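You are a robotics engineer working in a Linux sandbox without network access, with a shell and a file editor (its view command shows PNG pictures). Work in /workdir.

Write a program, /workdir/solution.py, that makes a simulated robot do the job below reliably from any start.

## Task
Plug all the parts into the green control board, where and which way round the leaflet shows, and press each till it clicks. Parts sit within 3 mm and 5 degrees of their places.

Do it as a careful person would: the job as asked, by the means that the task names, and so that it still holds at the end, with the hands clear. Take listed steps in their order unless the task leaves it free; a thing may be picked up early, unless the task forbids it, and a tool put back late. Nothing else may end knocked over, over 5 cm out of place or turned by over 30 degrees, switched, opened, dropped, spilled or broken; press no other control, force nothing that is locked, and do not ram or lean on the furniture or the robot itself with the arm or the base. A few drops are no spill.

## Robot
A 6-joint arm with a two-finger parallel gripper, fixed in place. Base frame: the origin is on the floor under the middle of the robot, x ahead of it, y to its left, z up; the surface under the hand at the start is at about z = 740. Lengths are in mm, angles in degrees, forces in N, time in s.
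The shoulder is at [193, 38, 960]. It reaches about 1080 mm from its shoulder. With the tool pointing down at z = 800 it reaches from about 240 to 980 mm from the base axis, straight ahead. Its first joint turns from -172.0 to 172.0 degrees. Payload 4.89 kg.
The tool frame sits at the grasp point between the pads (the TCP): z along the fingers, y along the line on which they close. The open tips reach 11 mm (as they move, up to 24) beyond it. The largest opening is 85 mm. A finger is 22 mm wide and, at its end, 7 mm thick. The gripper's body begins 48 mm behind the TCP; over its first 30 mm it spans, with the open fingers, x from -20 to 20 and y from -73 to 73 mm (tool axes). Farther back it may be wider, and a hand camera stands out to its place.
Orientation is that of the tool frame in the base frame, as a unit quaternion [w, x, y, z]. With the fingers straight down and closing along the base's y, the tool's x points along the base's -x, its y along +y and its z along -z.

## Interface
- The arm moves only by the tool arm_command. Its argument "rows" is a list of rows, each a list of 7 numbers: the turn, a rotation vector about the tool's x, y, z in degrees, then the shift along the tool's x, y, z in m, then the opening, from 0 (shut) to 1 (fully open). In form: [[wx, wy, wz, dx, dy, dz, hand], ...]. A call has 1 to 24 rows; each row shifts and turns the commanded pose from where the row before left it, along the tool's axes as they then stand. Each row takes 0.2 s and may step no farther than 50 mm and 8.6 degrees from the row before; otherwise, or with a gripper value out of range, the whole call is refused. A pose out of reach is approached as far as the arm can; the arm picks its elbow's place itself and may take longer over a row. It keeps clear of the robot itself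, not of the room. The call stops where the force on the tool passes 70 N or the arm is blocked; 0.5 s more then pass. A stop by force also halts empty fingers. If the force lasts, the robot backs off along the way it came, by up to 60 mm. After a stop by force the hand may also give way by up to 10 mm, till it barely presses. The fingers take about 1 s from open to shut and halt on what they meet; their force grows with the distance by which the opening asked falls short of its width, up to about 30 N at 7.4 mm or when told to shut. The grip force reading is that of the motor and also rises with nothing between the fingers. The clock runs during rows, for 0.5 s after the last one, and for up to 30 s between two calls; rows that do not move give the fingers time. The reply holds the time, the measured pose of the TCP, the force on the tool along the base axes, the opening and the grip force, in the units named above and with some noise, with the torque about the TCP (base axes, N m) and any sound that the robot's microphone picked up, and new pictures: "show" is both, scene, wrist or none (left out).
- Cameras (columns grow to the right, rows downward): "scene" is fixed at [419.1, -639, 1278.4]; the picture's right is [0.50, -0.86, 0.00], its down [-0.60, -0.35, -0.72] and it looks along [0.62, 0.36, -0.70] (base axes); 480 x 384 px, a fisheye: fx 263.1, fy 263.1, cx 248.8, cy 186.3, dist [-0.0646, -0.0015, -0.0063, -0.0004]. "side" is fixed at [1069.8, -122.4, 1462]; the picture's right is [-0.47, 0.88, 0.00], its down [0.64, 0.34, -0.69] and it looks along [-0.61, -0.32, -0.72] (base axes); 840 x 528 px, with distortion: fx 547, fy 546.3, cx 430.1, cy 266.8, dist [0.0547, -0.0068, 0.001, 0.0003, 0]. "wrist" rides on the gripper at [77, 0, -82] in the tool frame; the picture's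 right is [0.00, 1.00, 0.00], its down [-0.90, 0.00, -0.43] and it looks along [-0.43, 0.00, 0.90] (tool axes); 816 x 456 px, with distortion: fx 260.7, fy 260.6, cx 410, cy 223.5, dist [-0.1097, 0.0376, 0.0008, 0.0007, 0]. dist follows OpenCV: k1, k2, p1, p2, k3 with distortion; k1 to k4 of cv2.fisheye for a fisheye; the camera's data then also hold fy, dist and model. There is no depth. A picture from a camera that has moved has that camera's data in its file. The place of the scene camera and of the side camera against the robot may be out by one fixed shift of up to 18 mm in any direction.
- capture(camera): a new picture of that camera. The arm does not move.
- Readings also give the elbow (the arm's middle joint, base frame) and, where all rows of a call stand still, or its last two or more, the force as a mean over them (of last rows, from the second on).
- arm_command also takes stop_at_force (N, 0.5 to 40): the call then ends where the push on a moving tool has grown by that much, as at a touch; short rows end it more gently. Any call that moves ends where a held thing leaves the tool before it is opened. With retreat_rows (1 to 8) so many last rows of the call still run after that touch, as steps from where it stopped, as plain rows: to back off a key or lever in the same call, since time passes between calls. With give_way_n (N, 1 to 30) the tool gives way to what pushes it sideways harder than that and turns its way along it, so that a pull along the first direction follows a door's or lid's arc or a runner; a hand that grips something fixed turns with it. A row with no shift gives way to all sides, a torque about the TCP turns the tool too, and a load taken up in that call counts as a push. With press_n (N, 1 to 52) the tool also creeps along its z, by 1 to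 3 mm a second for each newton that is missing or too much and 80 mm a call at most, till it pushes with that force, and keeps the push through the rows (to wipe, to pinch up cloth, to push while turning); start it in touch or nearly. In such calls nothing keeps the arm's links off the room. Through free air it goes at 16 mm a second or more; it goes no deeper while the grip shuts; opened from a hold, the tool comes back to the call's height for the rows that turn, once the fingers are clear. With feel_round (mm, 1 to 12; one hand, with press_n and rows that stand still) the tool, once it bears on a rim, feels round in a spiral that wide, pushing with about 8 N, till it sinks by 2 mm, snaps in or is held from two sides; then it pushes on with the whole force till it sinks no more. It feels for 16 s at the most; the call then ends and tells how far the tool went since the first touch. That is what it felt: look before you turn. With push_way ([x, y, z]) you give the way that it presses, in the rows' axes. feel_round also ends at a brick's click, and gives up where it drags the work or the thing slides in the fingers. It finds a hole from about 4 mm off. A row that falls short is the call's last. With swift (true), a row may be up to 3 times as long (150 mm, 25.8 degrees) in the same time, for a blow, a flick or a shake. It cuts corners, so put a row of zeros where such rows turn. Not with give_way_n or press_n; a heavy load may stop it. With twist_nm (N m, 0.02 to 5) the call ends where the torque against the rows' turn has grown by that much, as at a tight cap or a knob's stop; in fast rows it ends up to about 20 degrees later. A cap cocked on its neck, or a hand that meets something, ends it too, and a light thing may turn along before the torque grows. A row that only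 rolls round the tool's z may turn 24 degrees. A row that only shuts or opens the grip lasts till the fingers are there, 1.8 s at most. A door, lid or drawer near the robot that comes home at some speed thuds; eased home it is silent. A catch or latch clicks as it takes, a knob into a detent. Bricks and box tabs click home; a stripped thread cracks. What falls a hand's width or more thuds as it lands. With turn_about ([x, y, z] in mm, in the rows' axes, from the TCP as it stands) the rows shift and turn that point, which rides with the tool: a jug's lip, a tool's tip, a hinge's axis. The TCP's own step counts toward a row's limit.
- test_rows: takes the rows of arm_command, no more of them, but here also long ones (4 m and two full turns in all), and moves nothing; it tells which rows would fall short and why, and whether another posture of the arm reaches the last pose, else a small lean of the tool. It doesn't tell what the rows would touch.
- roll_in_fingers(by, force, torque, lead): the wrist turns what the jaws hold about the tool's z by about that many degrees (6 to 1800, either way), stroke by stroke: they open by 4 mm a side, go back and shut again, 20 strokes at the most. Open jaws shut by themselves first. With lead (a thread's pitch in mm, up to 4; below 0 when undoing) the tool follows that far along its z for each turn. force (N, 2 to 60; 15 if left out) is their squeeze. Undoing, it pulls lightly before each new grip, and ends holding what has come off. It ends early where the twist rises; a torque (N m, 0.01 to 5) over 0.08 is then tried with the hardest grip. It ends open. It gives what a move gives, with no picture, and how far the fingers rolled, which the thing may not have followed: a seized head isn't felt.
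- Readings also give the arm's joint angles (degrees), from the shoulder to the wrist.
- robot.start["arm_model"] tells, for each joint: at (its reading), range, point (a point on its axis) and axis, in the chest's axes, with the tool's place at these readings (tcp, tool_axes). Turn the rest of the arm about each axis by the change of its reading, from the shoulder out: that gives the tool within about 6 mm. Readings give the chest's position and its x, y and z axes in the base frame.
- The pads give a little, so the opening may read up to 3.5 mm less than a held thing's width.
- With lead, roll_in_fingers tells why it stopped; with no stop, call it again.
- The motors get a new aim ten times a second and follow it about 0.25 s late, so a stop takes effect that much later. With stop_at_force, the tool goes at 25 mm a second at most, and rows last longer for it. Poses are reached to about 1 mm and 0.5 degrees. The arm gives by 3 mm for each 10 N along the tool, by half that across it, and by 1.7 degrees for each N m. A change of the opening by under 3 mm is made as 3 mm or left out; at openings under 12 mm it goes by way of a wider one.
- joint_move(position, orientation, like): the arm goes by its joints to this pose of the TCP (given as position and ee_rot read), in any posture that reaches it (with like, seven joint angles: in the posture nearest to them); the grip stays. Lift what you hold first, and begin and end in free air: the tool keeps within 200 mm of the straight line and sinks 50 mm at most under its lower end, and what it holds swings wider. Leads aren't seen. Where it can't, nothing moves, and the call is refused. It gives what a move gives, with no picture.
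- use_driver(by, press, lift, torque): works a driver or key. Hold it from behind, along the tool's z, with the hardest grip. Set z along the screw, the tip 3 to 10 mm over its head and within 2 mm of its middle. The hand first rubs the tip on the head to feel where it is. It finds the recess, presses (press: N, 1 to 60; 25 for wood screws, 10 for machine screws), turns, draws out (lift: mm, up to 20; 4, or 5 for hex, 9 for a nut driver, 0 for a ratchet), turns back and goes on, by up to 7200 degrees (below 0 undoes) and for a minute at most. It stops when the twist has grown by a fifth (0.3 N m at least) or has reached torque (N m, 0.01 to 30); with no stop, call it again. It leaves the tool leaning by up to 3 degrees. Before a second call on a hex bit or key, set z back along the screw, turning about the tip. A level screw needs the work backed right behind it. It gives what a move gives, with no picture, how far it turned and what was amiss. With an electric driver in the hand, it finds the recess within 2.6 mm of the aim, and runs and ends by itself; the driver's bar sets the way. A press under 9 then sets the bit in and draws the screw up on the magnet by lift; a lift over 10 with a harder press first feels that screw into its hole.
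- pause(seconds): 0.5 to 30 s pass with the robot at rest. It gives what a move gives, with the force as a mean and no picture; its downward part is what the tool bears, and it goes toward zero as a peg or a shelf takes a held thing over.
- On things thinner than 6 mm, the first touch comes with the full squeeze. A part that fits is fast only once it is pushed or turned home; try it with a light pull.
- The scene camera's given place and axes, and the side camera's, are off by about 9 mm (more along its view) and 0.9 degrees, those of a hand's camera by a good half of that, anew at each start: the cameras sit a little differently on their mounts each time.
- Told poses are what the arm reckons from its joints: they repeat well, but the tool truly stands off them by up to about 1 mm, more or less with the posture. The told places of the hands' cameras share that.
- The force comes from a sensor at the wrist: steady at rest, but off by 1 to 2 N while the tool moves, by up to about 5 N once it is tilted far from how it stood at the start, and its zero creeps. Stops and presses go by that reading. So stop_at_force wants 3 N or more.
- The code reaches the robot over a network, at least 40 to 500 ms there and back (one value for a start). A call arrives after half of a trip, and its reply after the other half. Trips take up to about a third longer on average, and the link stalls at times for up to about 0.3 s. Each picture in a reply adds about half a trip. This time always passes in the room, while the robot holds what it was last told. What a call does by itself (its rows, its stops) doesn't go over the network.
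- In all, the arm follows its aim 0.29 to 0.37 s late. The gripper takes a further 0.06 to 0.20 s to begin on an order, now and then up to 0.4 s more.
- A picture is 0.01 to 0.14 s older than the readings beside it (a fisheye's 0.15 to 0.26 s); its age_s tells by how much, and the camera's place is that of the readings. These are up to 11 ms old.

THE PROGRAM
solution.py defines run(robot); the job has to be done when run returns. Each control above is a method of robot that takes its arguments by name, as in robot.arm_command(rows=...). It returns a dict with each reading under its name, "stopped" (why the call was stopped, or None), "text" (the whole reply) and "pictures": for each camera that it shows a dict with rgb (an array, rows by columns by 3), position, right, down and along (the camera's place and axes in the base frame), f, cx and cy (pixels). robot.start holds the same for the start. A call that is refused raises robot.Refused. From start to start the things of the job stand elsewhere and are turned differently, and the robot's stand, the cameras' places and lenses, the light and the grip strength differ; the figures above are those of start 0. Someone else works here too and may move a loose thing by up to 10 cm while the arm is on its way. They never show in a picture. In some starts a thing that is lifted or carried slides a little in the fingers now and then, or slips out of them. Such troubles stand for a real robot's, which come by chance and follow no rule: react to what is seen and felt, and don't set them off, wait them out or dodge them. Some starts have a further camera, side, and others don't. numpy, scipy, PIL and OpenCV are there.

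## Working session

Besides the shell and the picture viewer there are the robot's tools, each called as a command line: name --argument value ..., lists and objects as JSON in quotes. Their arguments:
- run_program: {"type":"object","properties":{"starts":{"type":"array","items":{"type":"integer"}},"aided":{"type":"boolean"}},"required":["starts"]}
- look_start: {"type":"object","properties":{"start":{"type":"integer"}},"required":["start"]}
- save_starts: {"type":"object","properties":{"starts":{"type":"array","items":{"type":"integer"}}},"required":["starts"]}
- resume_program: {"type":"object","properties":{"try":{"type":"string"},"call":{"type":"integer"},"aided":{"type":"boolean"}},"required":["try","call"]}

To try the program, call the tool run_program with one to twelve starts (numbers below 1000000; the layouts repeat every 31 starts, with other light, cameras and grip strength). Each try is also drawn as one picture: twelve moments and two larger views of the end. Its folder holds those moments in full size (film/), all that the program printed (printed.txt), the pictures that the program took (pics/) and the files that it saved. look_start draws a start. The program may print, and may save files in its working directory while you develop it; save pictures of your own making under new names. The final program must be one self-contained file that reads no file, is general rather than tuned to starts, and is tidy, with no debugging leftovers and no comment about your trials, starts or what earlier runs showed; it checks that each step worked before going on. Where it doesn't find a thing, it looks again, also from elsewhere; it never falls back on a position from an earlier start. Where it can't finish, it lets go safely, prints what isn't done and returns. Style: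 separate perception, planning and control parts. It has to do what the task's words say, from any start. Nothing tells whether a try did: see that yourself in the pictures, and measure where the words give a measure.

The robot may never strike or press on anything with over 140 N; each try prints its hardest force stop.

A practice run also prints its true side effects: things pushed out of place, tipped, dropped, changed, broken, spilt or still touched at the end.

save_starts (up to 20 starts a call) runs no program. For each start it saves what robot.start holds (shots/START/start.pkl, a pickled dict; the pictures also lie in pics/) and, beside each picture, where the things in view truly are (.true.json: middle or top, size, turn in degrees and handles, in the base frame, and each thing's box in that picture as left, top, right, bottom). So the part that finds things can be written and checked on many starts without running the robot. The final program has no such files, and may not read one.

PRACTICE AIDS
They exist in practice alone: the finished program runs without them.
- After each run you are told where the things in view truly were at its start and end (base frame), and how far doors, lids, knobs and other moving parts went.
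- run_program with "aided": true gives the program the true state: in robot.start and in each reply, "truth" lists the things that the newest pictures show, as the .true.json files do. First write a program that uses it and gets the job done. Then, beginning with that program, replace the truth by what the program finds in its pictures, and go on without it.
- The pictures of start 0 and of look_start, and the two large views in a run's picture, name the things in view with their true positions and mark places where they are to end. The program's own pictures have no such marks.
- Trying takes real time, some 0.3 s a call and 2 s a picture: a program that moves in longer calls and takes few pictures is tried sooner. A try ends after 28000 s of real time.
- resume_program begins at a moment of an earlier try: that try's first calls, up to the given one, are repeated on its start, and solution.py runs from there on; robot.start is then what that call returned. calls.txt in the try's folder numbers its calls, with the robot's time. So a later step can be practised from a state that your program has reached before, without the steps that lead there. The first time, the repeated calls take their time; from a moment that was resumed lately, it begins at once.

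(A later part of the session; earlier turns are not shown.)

```bash
cd /workdir; ls; ls src dev runs; cat src/a_geometry.py
```

```text
dev
pics
runs
shots
solution.py
src
start0
truthlist.py
dev:
ba.py
ba0.pkl
base.py
core0.py
e1.py
fit1.py
fit2.py
fit3.py
fit4.py
fit5.py
poses0.pkl
xp.py

runs:
002_start1
004_start0
005_start0
006_start0
007_start0
008_start0
009_start0

src:
a_geometry.py
# ======================================================================================
# Geometry: poses, convex solids, the camera
# ======================================================================================

def pose(rotation=None, position=(0, 0, 0)):
    out = np.eye(4)
    if rotation is not None:
        out[:3, :3] = rotation
    out[:3, 3] = position
    return out


def shift(x=0.0, y=0.0, z=0.0):
    return pose(None, (x, y, z))


def turn(axis, degrees):
    return pose(Rotation.from_euler(axis, degrees, degrees=True).as_matrix())


def twist(vector):
    """Pose from a rotation vector (degrees) followed by a shift (mm)."""
    return pose(cv2.Rodrigues(np.radians(np.asarray(vector[:3], float)))[0], vector[3:6])


def untwist(transform):
    angles = Rotation.from_matrix(transform[:3, :3]).as_rotvec()
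    return np.r_[np.degrees(angles), transform[:3, 3]]


def inverse(transform):
    rotation = transform[:3, :3].T
    return pose(rotation, -rotation @ transform[:3, 3])


def apply(transform, points):
    return np.asarray(points, float) @ transform[:3, :3].T + transform[:3, 3]


def blend(start, end, share):
    """The pose that lies this share of the straight way from start to end."""
    return start @ twist(untwist(inverse(start) @ end) * share)


def gap(first, second):
    """Distance (mm) and angle (degrees) between two poses."""
    step = untwist(inverse(first) @ second)
    return norm(step[3:]), norm(step[:3])


def unit(vectors):
    vectors = np.asarray(vectors, float)
    return vectors / np.maximum(norm(vectors, axis=-1, keepdims=True), 1e-9)


def heading(vector):
    return float(np.degrees(np.arctan2(vector[1], vector[0])))


def wrap(degrees):
    return (degrees + 180.0) % 360.0 - 180.0


def solve_robustly(residuals, start, rounds=8, scale=2.0):
    """Gauss-Newton on whitened residuals, with outliers weighted down."""
    values = np.array(start, float)
    for _ in range(rounds):
        error = residuals(values)
        jacobian = np.array([(residuals(values + 1e-3 * axis) - error) / 1e-3
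                             for axis in np.eye(len(values))])
        weighted = jacobian / np.sqrt(1 + (error / scale) ** 2)
        step = np.linalg.solve(weighted @ jacobian.T + 1e-6 * np.eye(len(values)), -weighted @ error)
        values += step
        if np.abs(step).max() < 2e-3:
            break
    return values


class Solid:
    """A convex solid of one colour, spanned between two polygons with as many corners."""

    def __init__(self, lower, upper, colour):
        self.lower, self.upper = np.array(lower, float), np.array(upper, float)
        self.colour = colour
        self.corners = np.vstack([self.lower, self.upper])

    def moved(self, transform):
        return Solid(apply(transform, self.lower), apply(transform, self.upper), self.colour)

    def planes(self):
        lower, upper = self.lower, self.upper
        caps = [np.cross(ring[1] - ring[0], ring[2] - ring[1]) for ring in (lower, upper)]
        normals = unit(np.vstack([np.cross(np.roll(lower, -1, 0) - lower, upper - lower), *caps]))
        anchors = np.vstack([lower, lower[:1], upper[:1]])
        normals *= np.sign(((anchors - self.corners.mean(0)) * normals).sum(1))[:, None]
        return np.c_[normals, (normals * anchors).sum(1)]

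    def edges(self):
        starts = np.vstack([self.lower, self.upper, self.lower])
        ends = np.vstack([np.roll(self.lower, -1, 0), np.roll(self.upper, -1, 0), self.upper])
        return starts, ends


def box(length, width, z0, z1, colour, x=0.0, y=0.0, taper=0.0):
    """An upright box; its lower face is drawn in by taper on every side (the upper if negative)."""
    signs = np.array([(-1, -1), (1, -1), (1, 1), (-1, 1)])
    rings = [np.c_[signs * (length / 2 - inset, width / 2 - inset) + (x, y), np.full(4, z)]
             for z, inset in ((z0, max(taper, 0)), (z1, max(-taper, 0)))]
    return Solid(*rings, colour)


def cylinder(diameter, z0, z1, colour, x=0.0, y=0.0, taper=0.0):
    sides = 20 if diameter > 8 else 10
    angles = np.arange(sides) * 2 * np.pi / sides
    circle = np.c_[np.cos(angles), np.sin(angles)] * (1 + (np.pi / sides) ** 2 / 3)
    rings = [np.c_[circle * (diameter / 2 - inset) + (x, y), np.full(sides, z)]
             for z, inset in ((z0, max(taper, 0)), (z1, max(-taper, 0)))]
    return Solid(*rings, colour)


class Shape:
    """A union of convex solids that can be ray-cast and measured against."""

    def __init__(self, solids, spacing=1.3):
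        self.solids, self.spacing = list(solids), spacing
        planes = [solid.planes() for solid in self.solids]
        self.planes = np.vstack(planes).astype(np.float32)
        self.firsts = np.cumsum([0] + [len(p) for p in planes[:-1]])
        self.colours = np.array([COLOURS.index(solid.colour) for solid in self.solids])
        self.corners = np.vstack([solid.corners for solid in self.solids])
        self.low, self.high = self.corners.min(0), self.corners.max(0)
        self.middle = (self.low + self.high) / 2
        self.radius = norm(self.corners - self.middle, axis=1).max()

    @cached_property
    def edge_samples(self):
        """Points along all edges, and the edges' directions there."""
        points, tangents = [], []
        for solid in self.solids:
            for start, end in zip(*solid.edges()):
                count = int(round(norm(end - start) / self.spacing))
                shares = (np.arange(count) + 0.5) / max(count, 1)
                points.append(start + shares[:, None] * (end - start))
                tangents.append(np.tile(unit(end - start), (count, 1)))
        return np.vstack(points), np.vstack(tangents)

    def cast(self, origin, rays):
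        """Distance to the first hit of each unit ray (inf if none), and the solid that it hits."""
        slope = self.planes[:, :3] @ np.asarray(rays, np.float32).T
        slope[slope == 0] = 1e-9
        reach = (self.planes[:, 3] - self.planes[:, :3] @ np.float32(origin))[:, None] / slope
        enter = np.maximum.reduceat(np.where(slope < 0, reach, -np.inf), self.firsts)
        leave = np.minimum.reduceat(np.where(slope > 0, reach, np.inf), self.firsts)
        enter[(enter > leave) | (enter < 0)] = np.inf
        return enter.min(0), enter.argmin(0)

    def distance(self, points):
        """A lower bound of each point's distance from the shape; negative inside."""
        heights = self.planes[:, :3] @ np.asarray(points, np.float32).T - self.planes[:, 3:]
        return np.maximum.reduceat(heights, self.firsts).min(0)


class Lens:
    """Projection of a pinhole camera with OpenCV distortion, or of a fisheye."""

    def __init__(self, picture):
        self.focal = np.array([picture["f"], picture.get("fy", picture["f"])], float)
        self.centre = np.array([picture["cx"], picture["cy"]], float)
        self.dist = np.array(picture.get("dist", np.zeros(5)), float)
        self.fisheye = picture.get("model") == "fisheye"
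        self.size = np.array(picture["rgb"].shape[1::-1])

    def _distort(self, flat):
        r2 = (flat ** 2).sum(-1, keepdims=True)
        if self.fisheye:
            radius = np.sqrt(r2) + 1e-9
            angle = np.arctan(radius)
            return flat / radius * angle * np.polyval(np.r_[self.dist[3::-1], 1], angle ** 2)
        k1, k2, p1, p2, k3 = np.r_[self.dist, 0][:5]
        skew = 2 * (flat * (p2, p1)).sum(-1, keepdims=True)
        return flat * (1 + r2 * (k1 + r2 * (k2 + r2 * k3)) + skew) + r2 * (p2, p1)

    def project(self, points):
        """Pixels of points in camera axes; those behind or far aside land outside the picture."""
        flat = points[..., :2] / np.maximum(points[..., 2:], 1e-3)
        wide = (flat ** 2).sum(-1, keepdims=True) > (30 if self.fisheye else 4.5)
        return np.where(wide, -1e3, self._distort(np.clip(flat, -6, 6)) * self.focal + self.centre)

    def rays(self, pixels):
        target = (np.asarray(pixels, float) - self.centre) / self.focal
        flat = target.copy()
        for _ in range(12):
            flat += 0.8 * (target - self._distort(flat))
        return unit(np.concatenate([flat, np.ones_like(flat[..., :1])], -1))
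```

```bash
cd /workdir; cat dev/core0.py; cat dev/fit1.py; cat dev/fit5.py
```

```text
import numpy as np, cv2, pickle, sys
from functools import cached_property
from numpy.linalg import norm
from scipy.spatial.transform import Rotation
PALETTE=dict(table=(120,120,125),black=(35,35,38),white=(195,195,195),silver=(160,160,165),orange=(215,95,35),red=(200,35,35),green=(50,135,65),teal=(35,130,140),yellow=(190,155,35),gold=(160,120,40),blue=(20,55,115),purple=(90,35,115),pcb=(25,90,50),screen=(25,28,45),finger=(40,40,42))
COLOURS=list(PALETTE)
exec(open('/workdir/src/a_geometry.py').read())
OPP=np.array([[.35,.35,.35],[1,-1,0],[.4,.4,-.8]])
PAL=np.array(list(PALETTE.values()),float)@OPP.T
class View:
    def __init__(s,pic,cam):
        s.lens=Lens(pic);s.cam=cam;s.rgb=pic['rgb']
        im=pic['rgb'].astype(np.float32)
        s.feat=(im*np.float32([.94,1.02,.99])@OPP.T.astype(np.float32))
    def pix(s,P): return s.lens.project(apply(inverse(s.cam),P))
def outline(shape,T,view,back='table',creases=False):
    """visible colour edges"""
    o=apply(inverse(T),view.cam[:3,3]);P,tan=shape.edge_samples
    d=P-o;dist=norm(d,axis=1);ray=d/dist[:,None]
    side=np.cross(tan,ray);ok=norm(side,axis=1)>.3;side=unit(side)
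    t0,_=shape.cast(o,ray);ok&=t0>dist-.15
    idx=np.nonzero(ok)[0];cols=[]
    for sg in(-1,1):
        t,k=shape.cast(o,unit(d[idx]+sg*.2*side[idx]))
        cols.append(np.where(np.isfinite(t),shape.colours[k],COLOURS.index(back)))
    m=cols[0]!=cols[1]
    if creases: m[:]=True
    idx=idx[m]
    return idx,side[idx],PAL[cols[1][m]]-PAL[cols[0][m]]
def measure(view,P,tan,side,contrast,T,reach):
    uv=view.pix(apply(T,P));t2=unit(view.pix(apply(T,P+.1*tan))-uv);n2=np.c_[-t2[:,1],t2[:,0]]
    n2*=np.sign(((view.pix(apply(T,P+.1*side))-uv)*n2).sum(1))[:,None]
    s=np.arange(-reach-1.5,reach+1.6,.5)
    prof=0
    for a in(-1,0,1):
        q=(uv[:,None]+s[None,:,None]*n2[:,None]+a*t2[:,None]).astype(np.float32)
        prof=prof+cv2.remap(view.feat,q[...,0],q[...,1],cv2.INTER_CUBIC,borderMode=cv2.BORDER_REPLICATE)/3
    g=(prof[:,2:]-prof[:,:-2]);g=(g[:,2:]+2*g[:,1:-1]+g[:,:-2])/4;s=s[2:-2]
    sc=(g*unit(contrast)[:,None]).sum(-1)
    weak=norm(contrast,axis=1)<60
    sc[weak]=norm(g[weak],axis=-1)*.6
    peak=(sc[:,1:-1]>=sc[:,2:])&(sc[:,1:-1]>sc[:,:-2])
    w=np.where(peak,sc[:,1:-1],0)*np.exp(-.5*(s[1:-1]/(.7*reach))**2)
    k=w.argmax(1)+1;i=np.arange(len(k))
    a,b,c=sc[i,k-1],sc[i,k],sc[i,k+1]
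    off=s[k]+.25*(a-c)/np.minimum(a+c-2*b,-1e-6)
    wt=np.clip((b-3)/12,0,1)*(w.max(1)>0)*(uv>3).all(1)*(uv<view.lens.size-4).all(1)
    return uv+np.where(wt>0,off,0)[:,None]*n2,n2,wt
def crop(view,P,half,n):
    P=np.array(P,float);al=unit(P-view.cam[:3,3]);r=view.cam[:3,0];r=unit(r-al*(r@al));d=np.cross(al,r)
    g=(np.arange(n)+.5-n/2)*2*half/n;u,v=np.meshgrid(g,g)
    uv=view.pix(P+u[...,None]*r+v[...,None]*d).astype(np.float32)
    im=cv2.remap(view.rgb,uv[...,0],uv[...,1],cv2.INTER_CUBIC)
    im=((im/255.)**.65*255).astype(np.uint8)
    def to(Q):
        e=Q-view.cam[:3,3];e=e/(e@al)[:,None]*norm(P-view.cam[:3,3])
        return np.c_[e@r,e@d]*n/2/half+n/2-.5
    return im,to
def overlay(view,shape,T,half=None,n=315,back='table',creases=True,centre=None):
    im,to=crop(view,apply(T,shape.middle if centre is None else centre),half or shape.radius*1.1,n)
    for cr,col in(((True,(0,255,255)),) if creases else ())+((False,(255,255,0)),):
        idx,_,_=outline(shape,T,view,back,cr)
        for q in to(apply(T,shape.edge_samples[0][idx])): cv2.circle(im,(int(q[0]*16),int(q[1]*16)),17,col,-1,cv2.LINE_AA,4)
    return im
def fit_params(build,p0,groups,reaches=(6,4,3,2,2,1.5,1.5),free=None,back='table',creases=False,sig=1.0):
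    """groups: list of (T0, views, posemask). build(**p)->solids"""
    names=list(free if free is not None else p0);p=dict(p0);Ts=[g[0].copy() for g in groups]
    for it,reach in enumerate(reaches):
        sh=Shape(build(**p));P,tan=sh.edge_samples
        cnt=[[int(round(norm(e-s)/sh.spacing)) for s,e in zip(*so.edges())] for so in sh.solids]
        def pts(p):
            out=[]
            for so,cs in zip(build(**p),cnt):
                for s,e,c in zip(*so.edges(),cs): out.append(s+((np.arange(c)+.5)/max(c,1))[:,None]*(e-s))
            return np.vstack(out)
        dP=np.array([(pts({**p,k:p[k]+.01})-P)/.01 for k in names]).reshape(len(names),len(P),3)
        obs=[]
        for gi,(g,T) in enumerate(zip(groups,Ts)):
            for v in g[1]:
                idx,side,con=outline(sh,T,v,back,creases)
                if len(idx): obs.append((gi,v,idx,*measure(v,P[idx],tan[idx],side,con,T,reach)))
        n=len(names);x0=np.array([p[k]-p0[k] for k in names])
        def Tn(gi,x):
            c=shift(*apply(Ts[gi],sh.middle));return c@twist(x[n+6*gi:n+6*gi+6])@inverse(c)@Ts[gi]
        def res(x):
            Q=P+np.tensordot(x[:n],dP,1);TT=[Tn(gi,x) for gi in range(len(groups))]
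            r=[((v.pix(apply(TT[gi],Q[idx]))-uv)*n2).sum(1)*wt/(.15*reach) for gi,v,idx,uv,n2,wt in obs]
            return np.concatenate(r+[(x[:n]+x0)/sig,x[:n]*(30 if it<1 else 0)]+[x[n+6*gi:n+6*gi+6]/g[2] for gi,g in enumerate(groups)])
        x=solve_robustly(res,np.zeros(n+6*len(groups)),5,1.0)
        Ts=[Tn(gi,x) for gi in range(len(groups))]
        for k,d in zip(names,x): p[k]+=d
    r=res(x);print('med',np.median(np.abs(r)).round(2)*.15*reach,{k:round(float(p[k]),2) for k in names})
    return p,Ts
def cam_of(p):
    R=np.array([p['right'],p['down'],p['along']]).T
    u,_,vt=np.linalg.svd(R)
    return pose(u@vt,p['position'])
exec(open('/workdir/dev/core0.py').read())
import json
X,Z,LP,cams,B=pickle.load(open('dev/ba0.pkl','rb'))
l=pickle.load(open('runs/006_start0/log.pkl','rb'))
tr=json.load(open('shots/0/pics/000_wrist.true.json'))['things']
def views(i): 
    vs=[View(r['pictures']['wrist'],cam_of(r['pictures']['wrist'])@X) for t,r in l if len(t)==4 and t[0]!='board' and t[1]==i]
    return [v for v in vs if 40<v.pix(np.array(tr[i]['centre']))[1]<260]
def cpu(L=45,W=20,z0=8,z1=9.6,rf=42,rb=37,ry=7.6,rw=2.5,hl=38,hy=7.6,hw=2.5,H=18,hx=0,ul=9,uw=8,uz=14,ux=-21,bx=12,bz=12,cs=7,cx=0):
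    return [box(L,W,z0,z1,'blue'),box(rf,rw,0,z0,'black',y=-ry),box(rb,rw,0,z0,'black',y=ry),box(hl,hw,z1,H,'black',hx,hy),box(hl,hw,z1,H,'black',hx,-hy),box(ul,uw,z1,uz,'silver',ux),cylinder(3,z1,bz,'white',bx),box(cs,cs,z1,z1+1,'black').moved(shift(cx)@turn('z',45))]
def driver(L=24,W=18,z0=8,z1=9.6,rf=20,rb=15,ry=7,rw=2.5,hl=14,hw=14,hx=-4,H=21,cx=7.5,cd=6,cz=17):
    return [box(L,W,z0,z1,'purple'),box(rf,rw,0,z0,'black',y=-ry),box(rb,rw,0,z0,'black',y=ry),box(hl,hw,z1,H,'silver',hx),cylinder(cd,z1,cz,'yellow',cx)]
def radio(L=30,W=18,z0=8,z1=9.6,rf=26,rb=21,ry=7,rw=2.5,hl=22,hy=7,hz=18,ax=-11,ad=6,H=26,sl=12,sw=10,sx=4,sz=12.5):
    return [box(L,W,z0,z1,'black'),box(rf,rw,0,z0,'black',y=-ry),box(rb,rw,0,z0,'black',y=ry),box(hl,rw,z1,hz,'black',0,hy),box(hl,rw,z1,hz,'black',0,-hy),cylinder(ad,z1,H,'gold',ax),box(sl,sw,z1,sz,'silver',sx)]
def relay(L=19,W=15.5,z0=7,H=22,l=17,w=13.5,c=.8):
    return [box(L,W,z0,H,'orange'),box(l,w,c,z0,'black'),box(l,w,0,c,'black',taper=c)]
def terminal(L=21,W=13,z0=9,H=20,l=20,w=7,c=.8,hz=13.5,hs=3,p=5,py=0):
    return [box(L,W,z0,H,'green'),box(l,w,c,z0,'green',y=py),box(l,w,0,c,'green',y=py,taper=c)]+[box(hs,.2,hz-hs/2,hz+hs/2,'black',p*k,-W/2) for k in(-1.5,-.5,.5,1.5)]
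def fuse(L=19,W=5,z0=7,H=20,bl=5.2,bx=4.6,bw=1):
    return [box(L,W,z0,H,'red'),box(bl,bw,0,z0,'silver',bx),box(bl,bw,0,z0,'silver',-bx)]
def display(L=40,W=30,z0=8,z1=9.6,rf=36,rb=31,ry=13,rw=2.5,fl=38,fw=21,fy=-4,H=18,sl=33,sw=16,hl=38,hy=13,hz=18):
    return [box(L,W,z0,z1,'pcb'),box(rf,rw,0,z0,'black',y=-ry),box(rb,rw,0,z0,'black',y=ry),box(fl,fw,z1,H,'white',0,fy),box(sl,sw,H,H+.1,'screen',0,fy),box(hl,rw,z1,hz,'black',0,hy)]
def buzzer(D=19,z0=7,H=17,d=12,c=1,g=3.5):
    return [cylinder(D,z0,H-c,'black'),cylinder(D,H-c,H,'black',taper=-c),cylinder(d,0,z0,'black'),cylinder(g,H,H+.1,'gold')]
def sensor(L=45,y0=5.4,y1=7,z0=9,H=29,pl=12,pw=6,py=0,pz=12,ex=13,ed=16,ez=19,ey=-7):
    return [box(L,y1-y0,z0,H,'teal',y=(y0+y1)/2),box(pl,pw,0,pz,'white',y=py)]+[cylinder(ed,-y0,-ey,'silver').moved(shift(s*ex,0,ez)@turn('x',90)) for s in(-1,1)]
import inspect
def defaults(f): return {k:float(v.default) for k,v in inspect.signature(f).parameters.items()}
def T0(i,f,roll):
    sh=Shape(f());t=tr[i]
    return shift(*t['centre'][:2],740.9+t['size'][1 if roll else 2]/2)@turn('z',t['yaw'])@turn('x',roll)@shift(*-sh.middle)
FL=np.array([.001,.001,3,3,3,.001]);FR=np.array([.001,.001,3,3,3,3])
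items=dict(cpu=(cpu,[1],0),driver=(driver,[2],0),radio=(radio,[4],90),relay=(relay,[6],90),terminal=(terminal,[7,8],-90),fuse=(fuse,[9],90),display=(display,[10],0),buzzer=(buzzer,[11],0),sensor=(sensor,[12],90))
if __name__=='__main__':
    rows=[]
    for n,(f,ids,roll) in items.items():
        v=views(ids[0]);sh=Shape(f())
        rows.append(np.hstack([overlay(v[k],sh,T0(ids[0],f,roll),n=210) for k in(0,2,3)]))
    cv2.imwrite('pics/m.png',np.vstack([np.hstack(rows[i*3:i*3+3]) for i in range(3)])[...,::-1])
exec(open('/workdir/dev/fit1.py').read().split("if __name__")[0])
tr[7]['yaw']+=180;tr[8]['yaw']+=180
M=dict(cpu=cpu(45.6,19.7,8.5,10.2,43,38,8.2,1.9,37.8,8.6,2.4,18.3,0,9.7,8.7,15.2,-19.7,15,12.3,7.9,3),
driver=driver(23.7,17.8,8.5,10.1,21,16,7.2,1.9,13.9,17,-4,21,7.9,6.3,16.8),
radio=radio(29.7,17.8,8.5,10.1,27,22,7.2,1.9,21.8,7.9,18,-10,5.9,25.6,11.5,11.7,4,12.8),
relay=relay(18.7,15,6.6,22.3,17.1,13,.7),terminal=terminal(20.5,12.7,8.2,19.7,20,7.2,.6,13.1,2.9,5,0),fuse=fuse(18.7,4.6,7,19.7,5.3,4.65,.8),
display=display(39.6,29.6,8.5,10.2,37,32,13.2,1.9,39.5,21.6,-4,18.5,34,17,39.7,13.6,18.3),buzzer=buzzer(18.8,6,17,13,.7,3),sensor=sensor(45,5.4,6.6,8.5,28.6,12,5.5,.5,12,13,16,18.5,-7))
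out={}
for n,(f,ids,roll) in items.items():
    for i in ids:
        p,Ts=fit_params(lambda:M[n],{},[(T0(i,f,roll),views(i),FR)],reaches=(4,3,2,1.5))
        out[i]=Ts[0];print(n,apply(Ts[0],Shape(M[n]).corners)[:,2].min())
out['B']=B@twist([0,0,-.03,.25,-.1,18.8]);out['X']=X
pickle.dump(out,open('dev/poses0.pkl','wb'))
```

```bash
cd /workdir; head -c 9000 runs/009_start0/printed.txt; echo; cat dev/xp.py; cat dev/e1.py
```

```text
jm [-49.8, 51.8, 0.0, 63.9, 115.8, 90.0, -56.5] [0.7  0.32] None
pre 0 0 t 23.7 d [-0.46  0.02  8.26] rot [ 0.   0.  -0.3] F [0.1 0.3 0.4] M [-0.04  0.01  0.01] 19.5
   >> ["stopped in row 8: the force on the tool changed by as much as was asked; the commanded pose now lies on the row's line, as far along as the tool got"]
   guard t 25.9 d [-0.45  0.12  4.66] rot [ 0.   0.  -0.3] F [-0.5  0.3  1.3] M [-0.04 -0.02  0.01] 19.5
pre 0.5 0 t 27.8 d [ 0.91 -0.24  7.66] rot [0.  0.  0.3] F [0.1 0.2 1. ] M [-0.02  0.03  0.01] 19.5
   >> ["stopped in row 6: the force on the tool changed by as much as was asked; the commanded pose now lies on the row's line, as far along as the tool got"]
   guard t 29.7 d [ 1.04 -0.06  5.76] rot [0.  0.  0.3] F [-0.1  0.3  1.5] M [-0.03 -0.03  0.01] 19.5
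pre -0.5 0 t 31.6 d [-0.42  0.42  7.86] rot [0.  0.  0.3] F [-0.1  0.   0.2] M [ 0.01 -0.01  0.  ] 19.5
   >> ["stopped in row 7: the force on the tool changed by as much as was asked; the commanded pose now lies on the row's line, as far along as the tool got"]
   guard t 33.6 d [-0.52  0.43  4.76] rot [0.  0.  0.3] F [-0.4 -0.1  0.7] M [ 0.03 -0.02  0.01] 19.5
pre 0 0.5 t 35.5 d [-0.46  0.02  7.56] rot [ 0.   0.  -0.2] F [ 0.3 -0.3 -0.1] M [0.05 0.04 0.  ] 19.5
   >> ["stopped in row 7: the force on the tool changed by as much as was asked; the commanded pose now lies on the row's line, as far along as the tool got"]
   guard t 37.5 d [-0.64  0.25  4.76] rot [ 0.   0.  -0.2] F [-0.  -0.4  0.8] M [0.06 0.02 0.01] 19.5
pre 0 -0.5 t 39.4 d [ 0.88 -0.54  7.76] rot [0.  0.  0.1] F [-0.   0.8  0. ] M [-0.11  0.01  0.01] 19.5
   >> ["stopped in row 6: the force on the tool changed by as much as was asked; the commanded pose now lies on the row's line, as far along as the tool got"]
   guard t 41.1 d [ 0.69 -0.42  5.46] rot [0.  0.  0.3] F [-0.1  0.4  0.9] M [-0.02 -0.01  0.01] 19.5
pre 1 0 t 43.1 d [ 0.74 -0.83  8.56] rot [ 0.   0.  -0.3] F [-0.2  0.3  0.6] M [-0.03 -0.03  0.  ] 19.5
   >> ["stopped in row 7: the force on the tool changed by as much as was asked; the commanded pose now lies on the row's line, as far along as the tool got"]
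   guard t 45.1 d [ 0.78 -0.53  5.46] rot [ 0.   0.  -0.3] F [-0.4 -0.1  0.5] M [ 0.02 -0.05  0.01] 19.5
pre 0 1 t 47.0 d [-0.05  0.98  7.86] rot [0.  0.  0.3] F [ 0.2 -0.1  0.5] M [0.02 0.02 0.01] 19.5
   >> ["stopped in row 6: the force on the tool changed by as much as was asked; the commanded pose now lies on the row's line, as far along as the tool got"]
   guard t 48.9 d [-0.14  0.99  5.36] rot [0.  0.  0.3] F [-0.5 -0.3  0.8] M [ 0.02 -0.07  0.01] 19.5
pre 1 0 t 50.8 d [1.3  0.41 7.26] rot [ 0.1 -0.  -0.3] F [-0.  -0.3  0.2] M [ 0.04 -0.    0.  ] 19.5
   >> ['the tool went since the first touch: [2.5, 0.9, -4.5]', 'stopped in row 2: it sank and bears again, or is held from two sides; the commanded pose is now the measured one']
   feel t 62.3 d [-1.6  -0.24  0.86] rot [-0.1 -0.2 -0.2] F [0.4 0.5 2.8] M [0.01 0.01 0.  ] 19.5
   zero t 63.5 d [-1.6  -0.24  0.96] rot [-0.2 -0.2 -0.2] F [ 0.4 -0.1  1.2] M [-0.    0.05  0.01] 19.5
   up t 64.7 d [-1.58 -0.04 12.76] rot [-0.1 -0.2 -0.2] F [-0.  -0.2 -0.1] M [ 0.03  0.02 -0.02] 19.5
pre 0 1 t 65.6 d [-0.36  1.72  6.36] rot [-0.1 -0.2 -0.2] F [ 0.  -0.6  0.8] M [ 0.09 -0.    0.  ] 19.5
   >> ['the tool went since the first touch: [0.4, 2.5, -4.8]', 'stopped in row 2: it sank and bears again, or is held from two sides; the commanded pose is now the measured one']
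   feel t 74.1 d [-0.76 -0.75  1.06] rot [ 0.1  0.5 -0.2] F [ 0.2 -0.3  1.3] M [0.08 0.03 0.  ] 19.5
   zero t 75.3 d [-0.76 -0.75  1.06] rot [ 0.1  0.5 -0.2] F [ 0.5 -0.3  0.3] M [0.09 0.06 0.  ] 19.5
   up t 76.4 d [-0.66 -0.76 12.86] rot [ 0.1  0.5 -0.2] F [ 0.3  0.4 -0.1] M [-0.06  0.05 -0.01] 19.5
pre -1.5 -1 t 77.4 d [-1.49 -0.96  7.26] rot [ 0.2  0.2 -0.2] F [ 0.1 -0.1  0.8] M [ 0.01 -0.    0.01] 19.5
   >> ['the tool went since the first touch: [-0.8, 0.0, 0.2]', 'stopped in row 2: it sank and bears again, or is held from two sides; the commanded pose is now the measured one']
   feel t 83.3 d [-0.76 -0.75  1.16] rot [0.4 0.8 0.3] F [-1.5  0.4  1. ] M [ 0.09 -0.06 -0.03] 19.5
   zero t 84.4 d [-0.76 -0.75  1.26] rot [0.4 0.8 0.3] F [-1.  -0.2  0.4] M [ 0.05 -0.06 -0.02] 19.5
   up t 85.6 d [-0.75 -0.65 12.86] rot [0.4 0.8 0.4] F [-0.  -0.1  0.4] M [ 0.01 -0.01 -0.01] 19.5
pre 2 2 t 86.6 d [2.59 1.97 6.86] rot [0.1 0.1 0.4] F [0.1 0.1 0.2] M [-0.02  0.    0.  ] 19.5
   >> ['the tool went since the first touch: [-1.4, -1.9, -6.0]', 'stopped in row 2: it sank and bears again, or is held from two sides; the commanded pose is now the measured one']
   feel t 90.8 d [ 3.93  3.82 -0.24] rot [ 0.1  0.1 -0.3] F [-0.1  0.4  1.7] M [ 0.03 -0.02  0.  ] 19.5
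   zero t 92.0 d [ 3.93  3.82 -0.14] rot [ 0.1  0.1 -0.3] F [-0.1  0.3  0.5] M [-0.04 -0.01  0.  ] 19.5
   up t 93.2 d [ 4.24  3.88 10.86] rot [ 0.1  0.1 -0.3] F [0.  0.  0.3] M [0. 0. 0.] 19.5
   >> ['the tool went since the first touch: [0.7, 1.3, -5.1]', 'heard: snap', 'stopped in row 2: it sank and bears again, or is held from two sides; the commanded pose is now the measured one']
   feel t 101.4 d [-1.06 -0.71 -0.14] rot [ 0.3 -0.   0.3] F [ 0.1 -0.7  2. ] M [-0.01  0.05  0.  ] 19.5
grip 28 27.5 0.1 [0.0, 0.0, 0.2]
open t 103.4 d [-1.17 -0.8  -1.24] rot [ 0.3 -0.   0.3] F [0.  0.  0.2] M [0.   0.02 0.01] 27.5

exec(open('/workdir/dev/core0.py').read())
PO=pickle.load(open('/workdir/dev/poses0.pkl','rb'));B=PO['B']
def tip(w): return np.sqrt(57.5**2-(w/2-5.7)**2)-33.2
DOWN=pose(np.diag([-1.,1,-1]))
def tool_of(r):
    w,x,y,z=r['ee_rot'];return pose(Rotation.from_quat([x,y,z,w]).as_matrix(),r['position'])
class A:
    def __init__(s,robot,hand=1.): s.r=robot;s.last=robot.start;s.aim=tool_of(s.last);s.hand=hand;s.log=[]
    @property
    def T(s): return tool_of(s.last)
    def cmd(s,rows,**k):
        s.last=s.r.arm_command(rows=rows,**k)
        extra=[x for x in s.last['text'].split('\n') if x.split(':')[0] not in('time_s','position','ee_rot','force','torque','grip_width','grip_force','joint angles','elbow','chest position','chest axes') and not x.startswith(('joints allow','mean force'))]
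        if extra: print('   >>',extra)
        return s.last
    def go(s,G,step=40,rot=7,still=0,**k):
        d,a=gap(s.aim,G);n=max(1,int(np.ceil(max(d/step,a/rot))));rows=[];P=s.aim
        for i in range(1,n+1):
            Q=blend(s.aim,G,i/n);v=untwist(inverse(P)@Q);P=Q;rows.append([*v[:3].tolist(),*(v[3:]/1000).tolist(),s.hand])
        rows+=[[0]*6+[s.hand]]*still
        for i in range(0,len(rows),24):
            if s.cmd(rows[i:i+24],**k)['stopped']: s.aim=s.T;return False
        s.aim=G;return True
    def grip(s,w): s.hand=w/85;s.cmd([[0]*6+[s.hand]]);print('grip',w,s.last['grip_width'],s.last['grip_force'],s.last['force'])
    def snap(s,tag=''): s.log.append((tag,s.T,s.last['grip_width'],s.r.capture(camera='wrist')['pictures']['wrist']))
    def via(s,G,z=900):
        P=s.aim.copy();P[2,3]=max(z,P[2,3]);s.go(P);Q=G.copy();Q[2,3]=z
        s.last=s.r.joint_move(position=Q[:3,3].tolist(),orientation=np.roll(Rotation.from_matrix(Q[:3,:3]).as_quat(),1).tolist());s.aim=Q
        print('jm',s.last['joint angles'],np.round(gap(s.T,Q),2),s.last['stopped']);s.go(G)
    def rep(s,tag,G):
        E=untwist(inverse(B)@s.T@inverse(G)@B);d=B[:3,:3].T@(s.T[:3,3]-G[:3,3])
        print(tag,'t',s.last['time_s'],'d',d.round(2),'rot',E[:3].round(1),'F',(B[:3,:3].T@s.last['force']).round(1),'M',(B[:3,:3].T@s.last['torque']).round(2),s.last['grip_width'])
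    def save(s): pickle.dump(s.log,open('log.pkl','wb'))
def run(robot):
    a=A(robot,0.)
    g=shift(0,0,8+tip(20))@DOWN@turn('z',180);G=B@shift(-14,0,0)@g
    a.via(shift(0,0,19)@G,810)
    for dx,dy in((0,0),(.5,0),(-.5,0),(0,.5),(0,-.5),(1,0),(0,1)):
        H=B@shift(-14+dx,dy,0)@g
        a.go(shift(0,0,8)@H,10);a.rep(f'pre {dx} {dy}',G);a.go(shift(0,0,-3)@H,1,stop_at_force=4);a.rep('   guard',G);a.go(shift(0,0,10)@a.aim,10)
    for dx,dy in((1,0),(0,1),(-1.5,-1),(2,2)):
        H=B@shift(-14+dx,dy,0)@g
        a.go(shift(0,0,7)@H,10);a.rep(f'pre {dx} {dy}',G)
        a.cmd([[0]*7]*2,press_n=9,feel_round=3);a.rep('   feel',G);a.aim=a.T
        a.cmd([[0]*7]*2);a.rep('   zero',G)
        a.go(shift(0,0,12)@a.aim,10);a.rep('   up',G)
    a.go(shift(0,0,7)@G,10);a.cmd([[0]*7]*2,press_n=35,feel_round=3);a.rep('   feel',G);a.aim=a.T
    a.snap('in');a.grip(28);a.rep('open',G);a.go(shift(0,0,40)@a.aim,10);a.snap('after');a.save()
```

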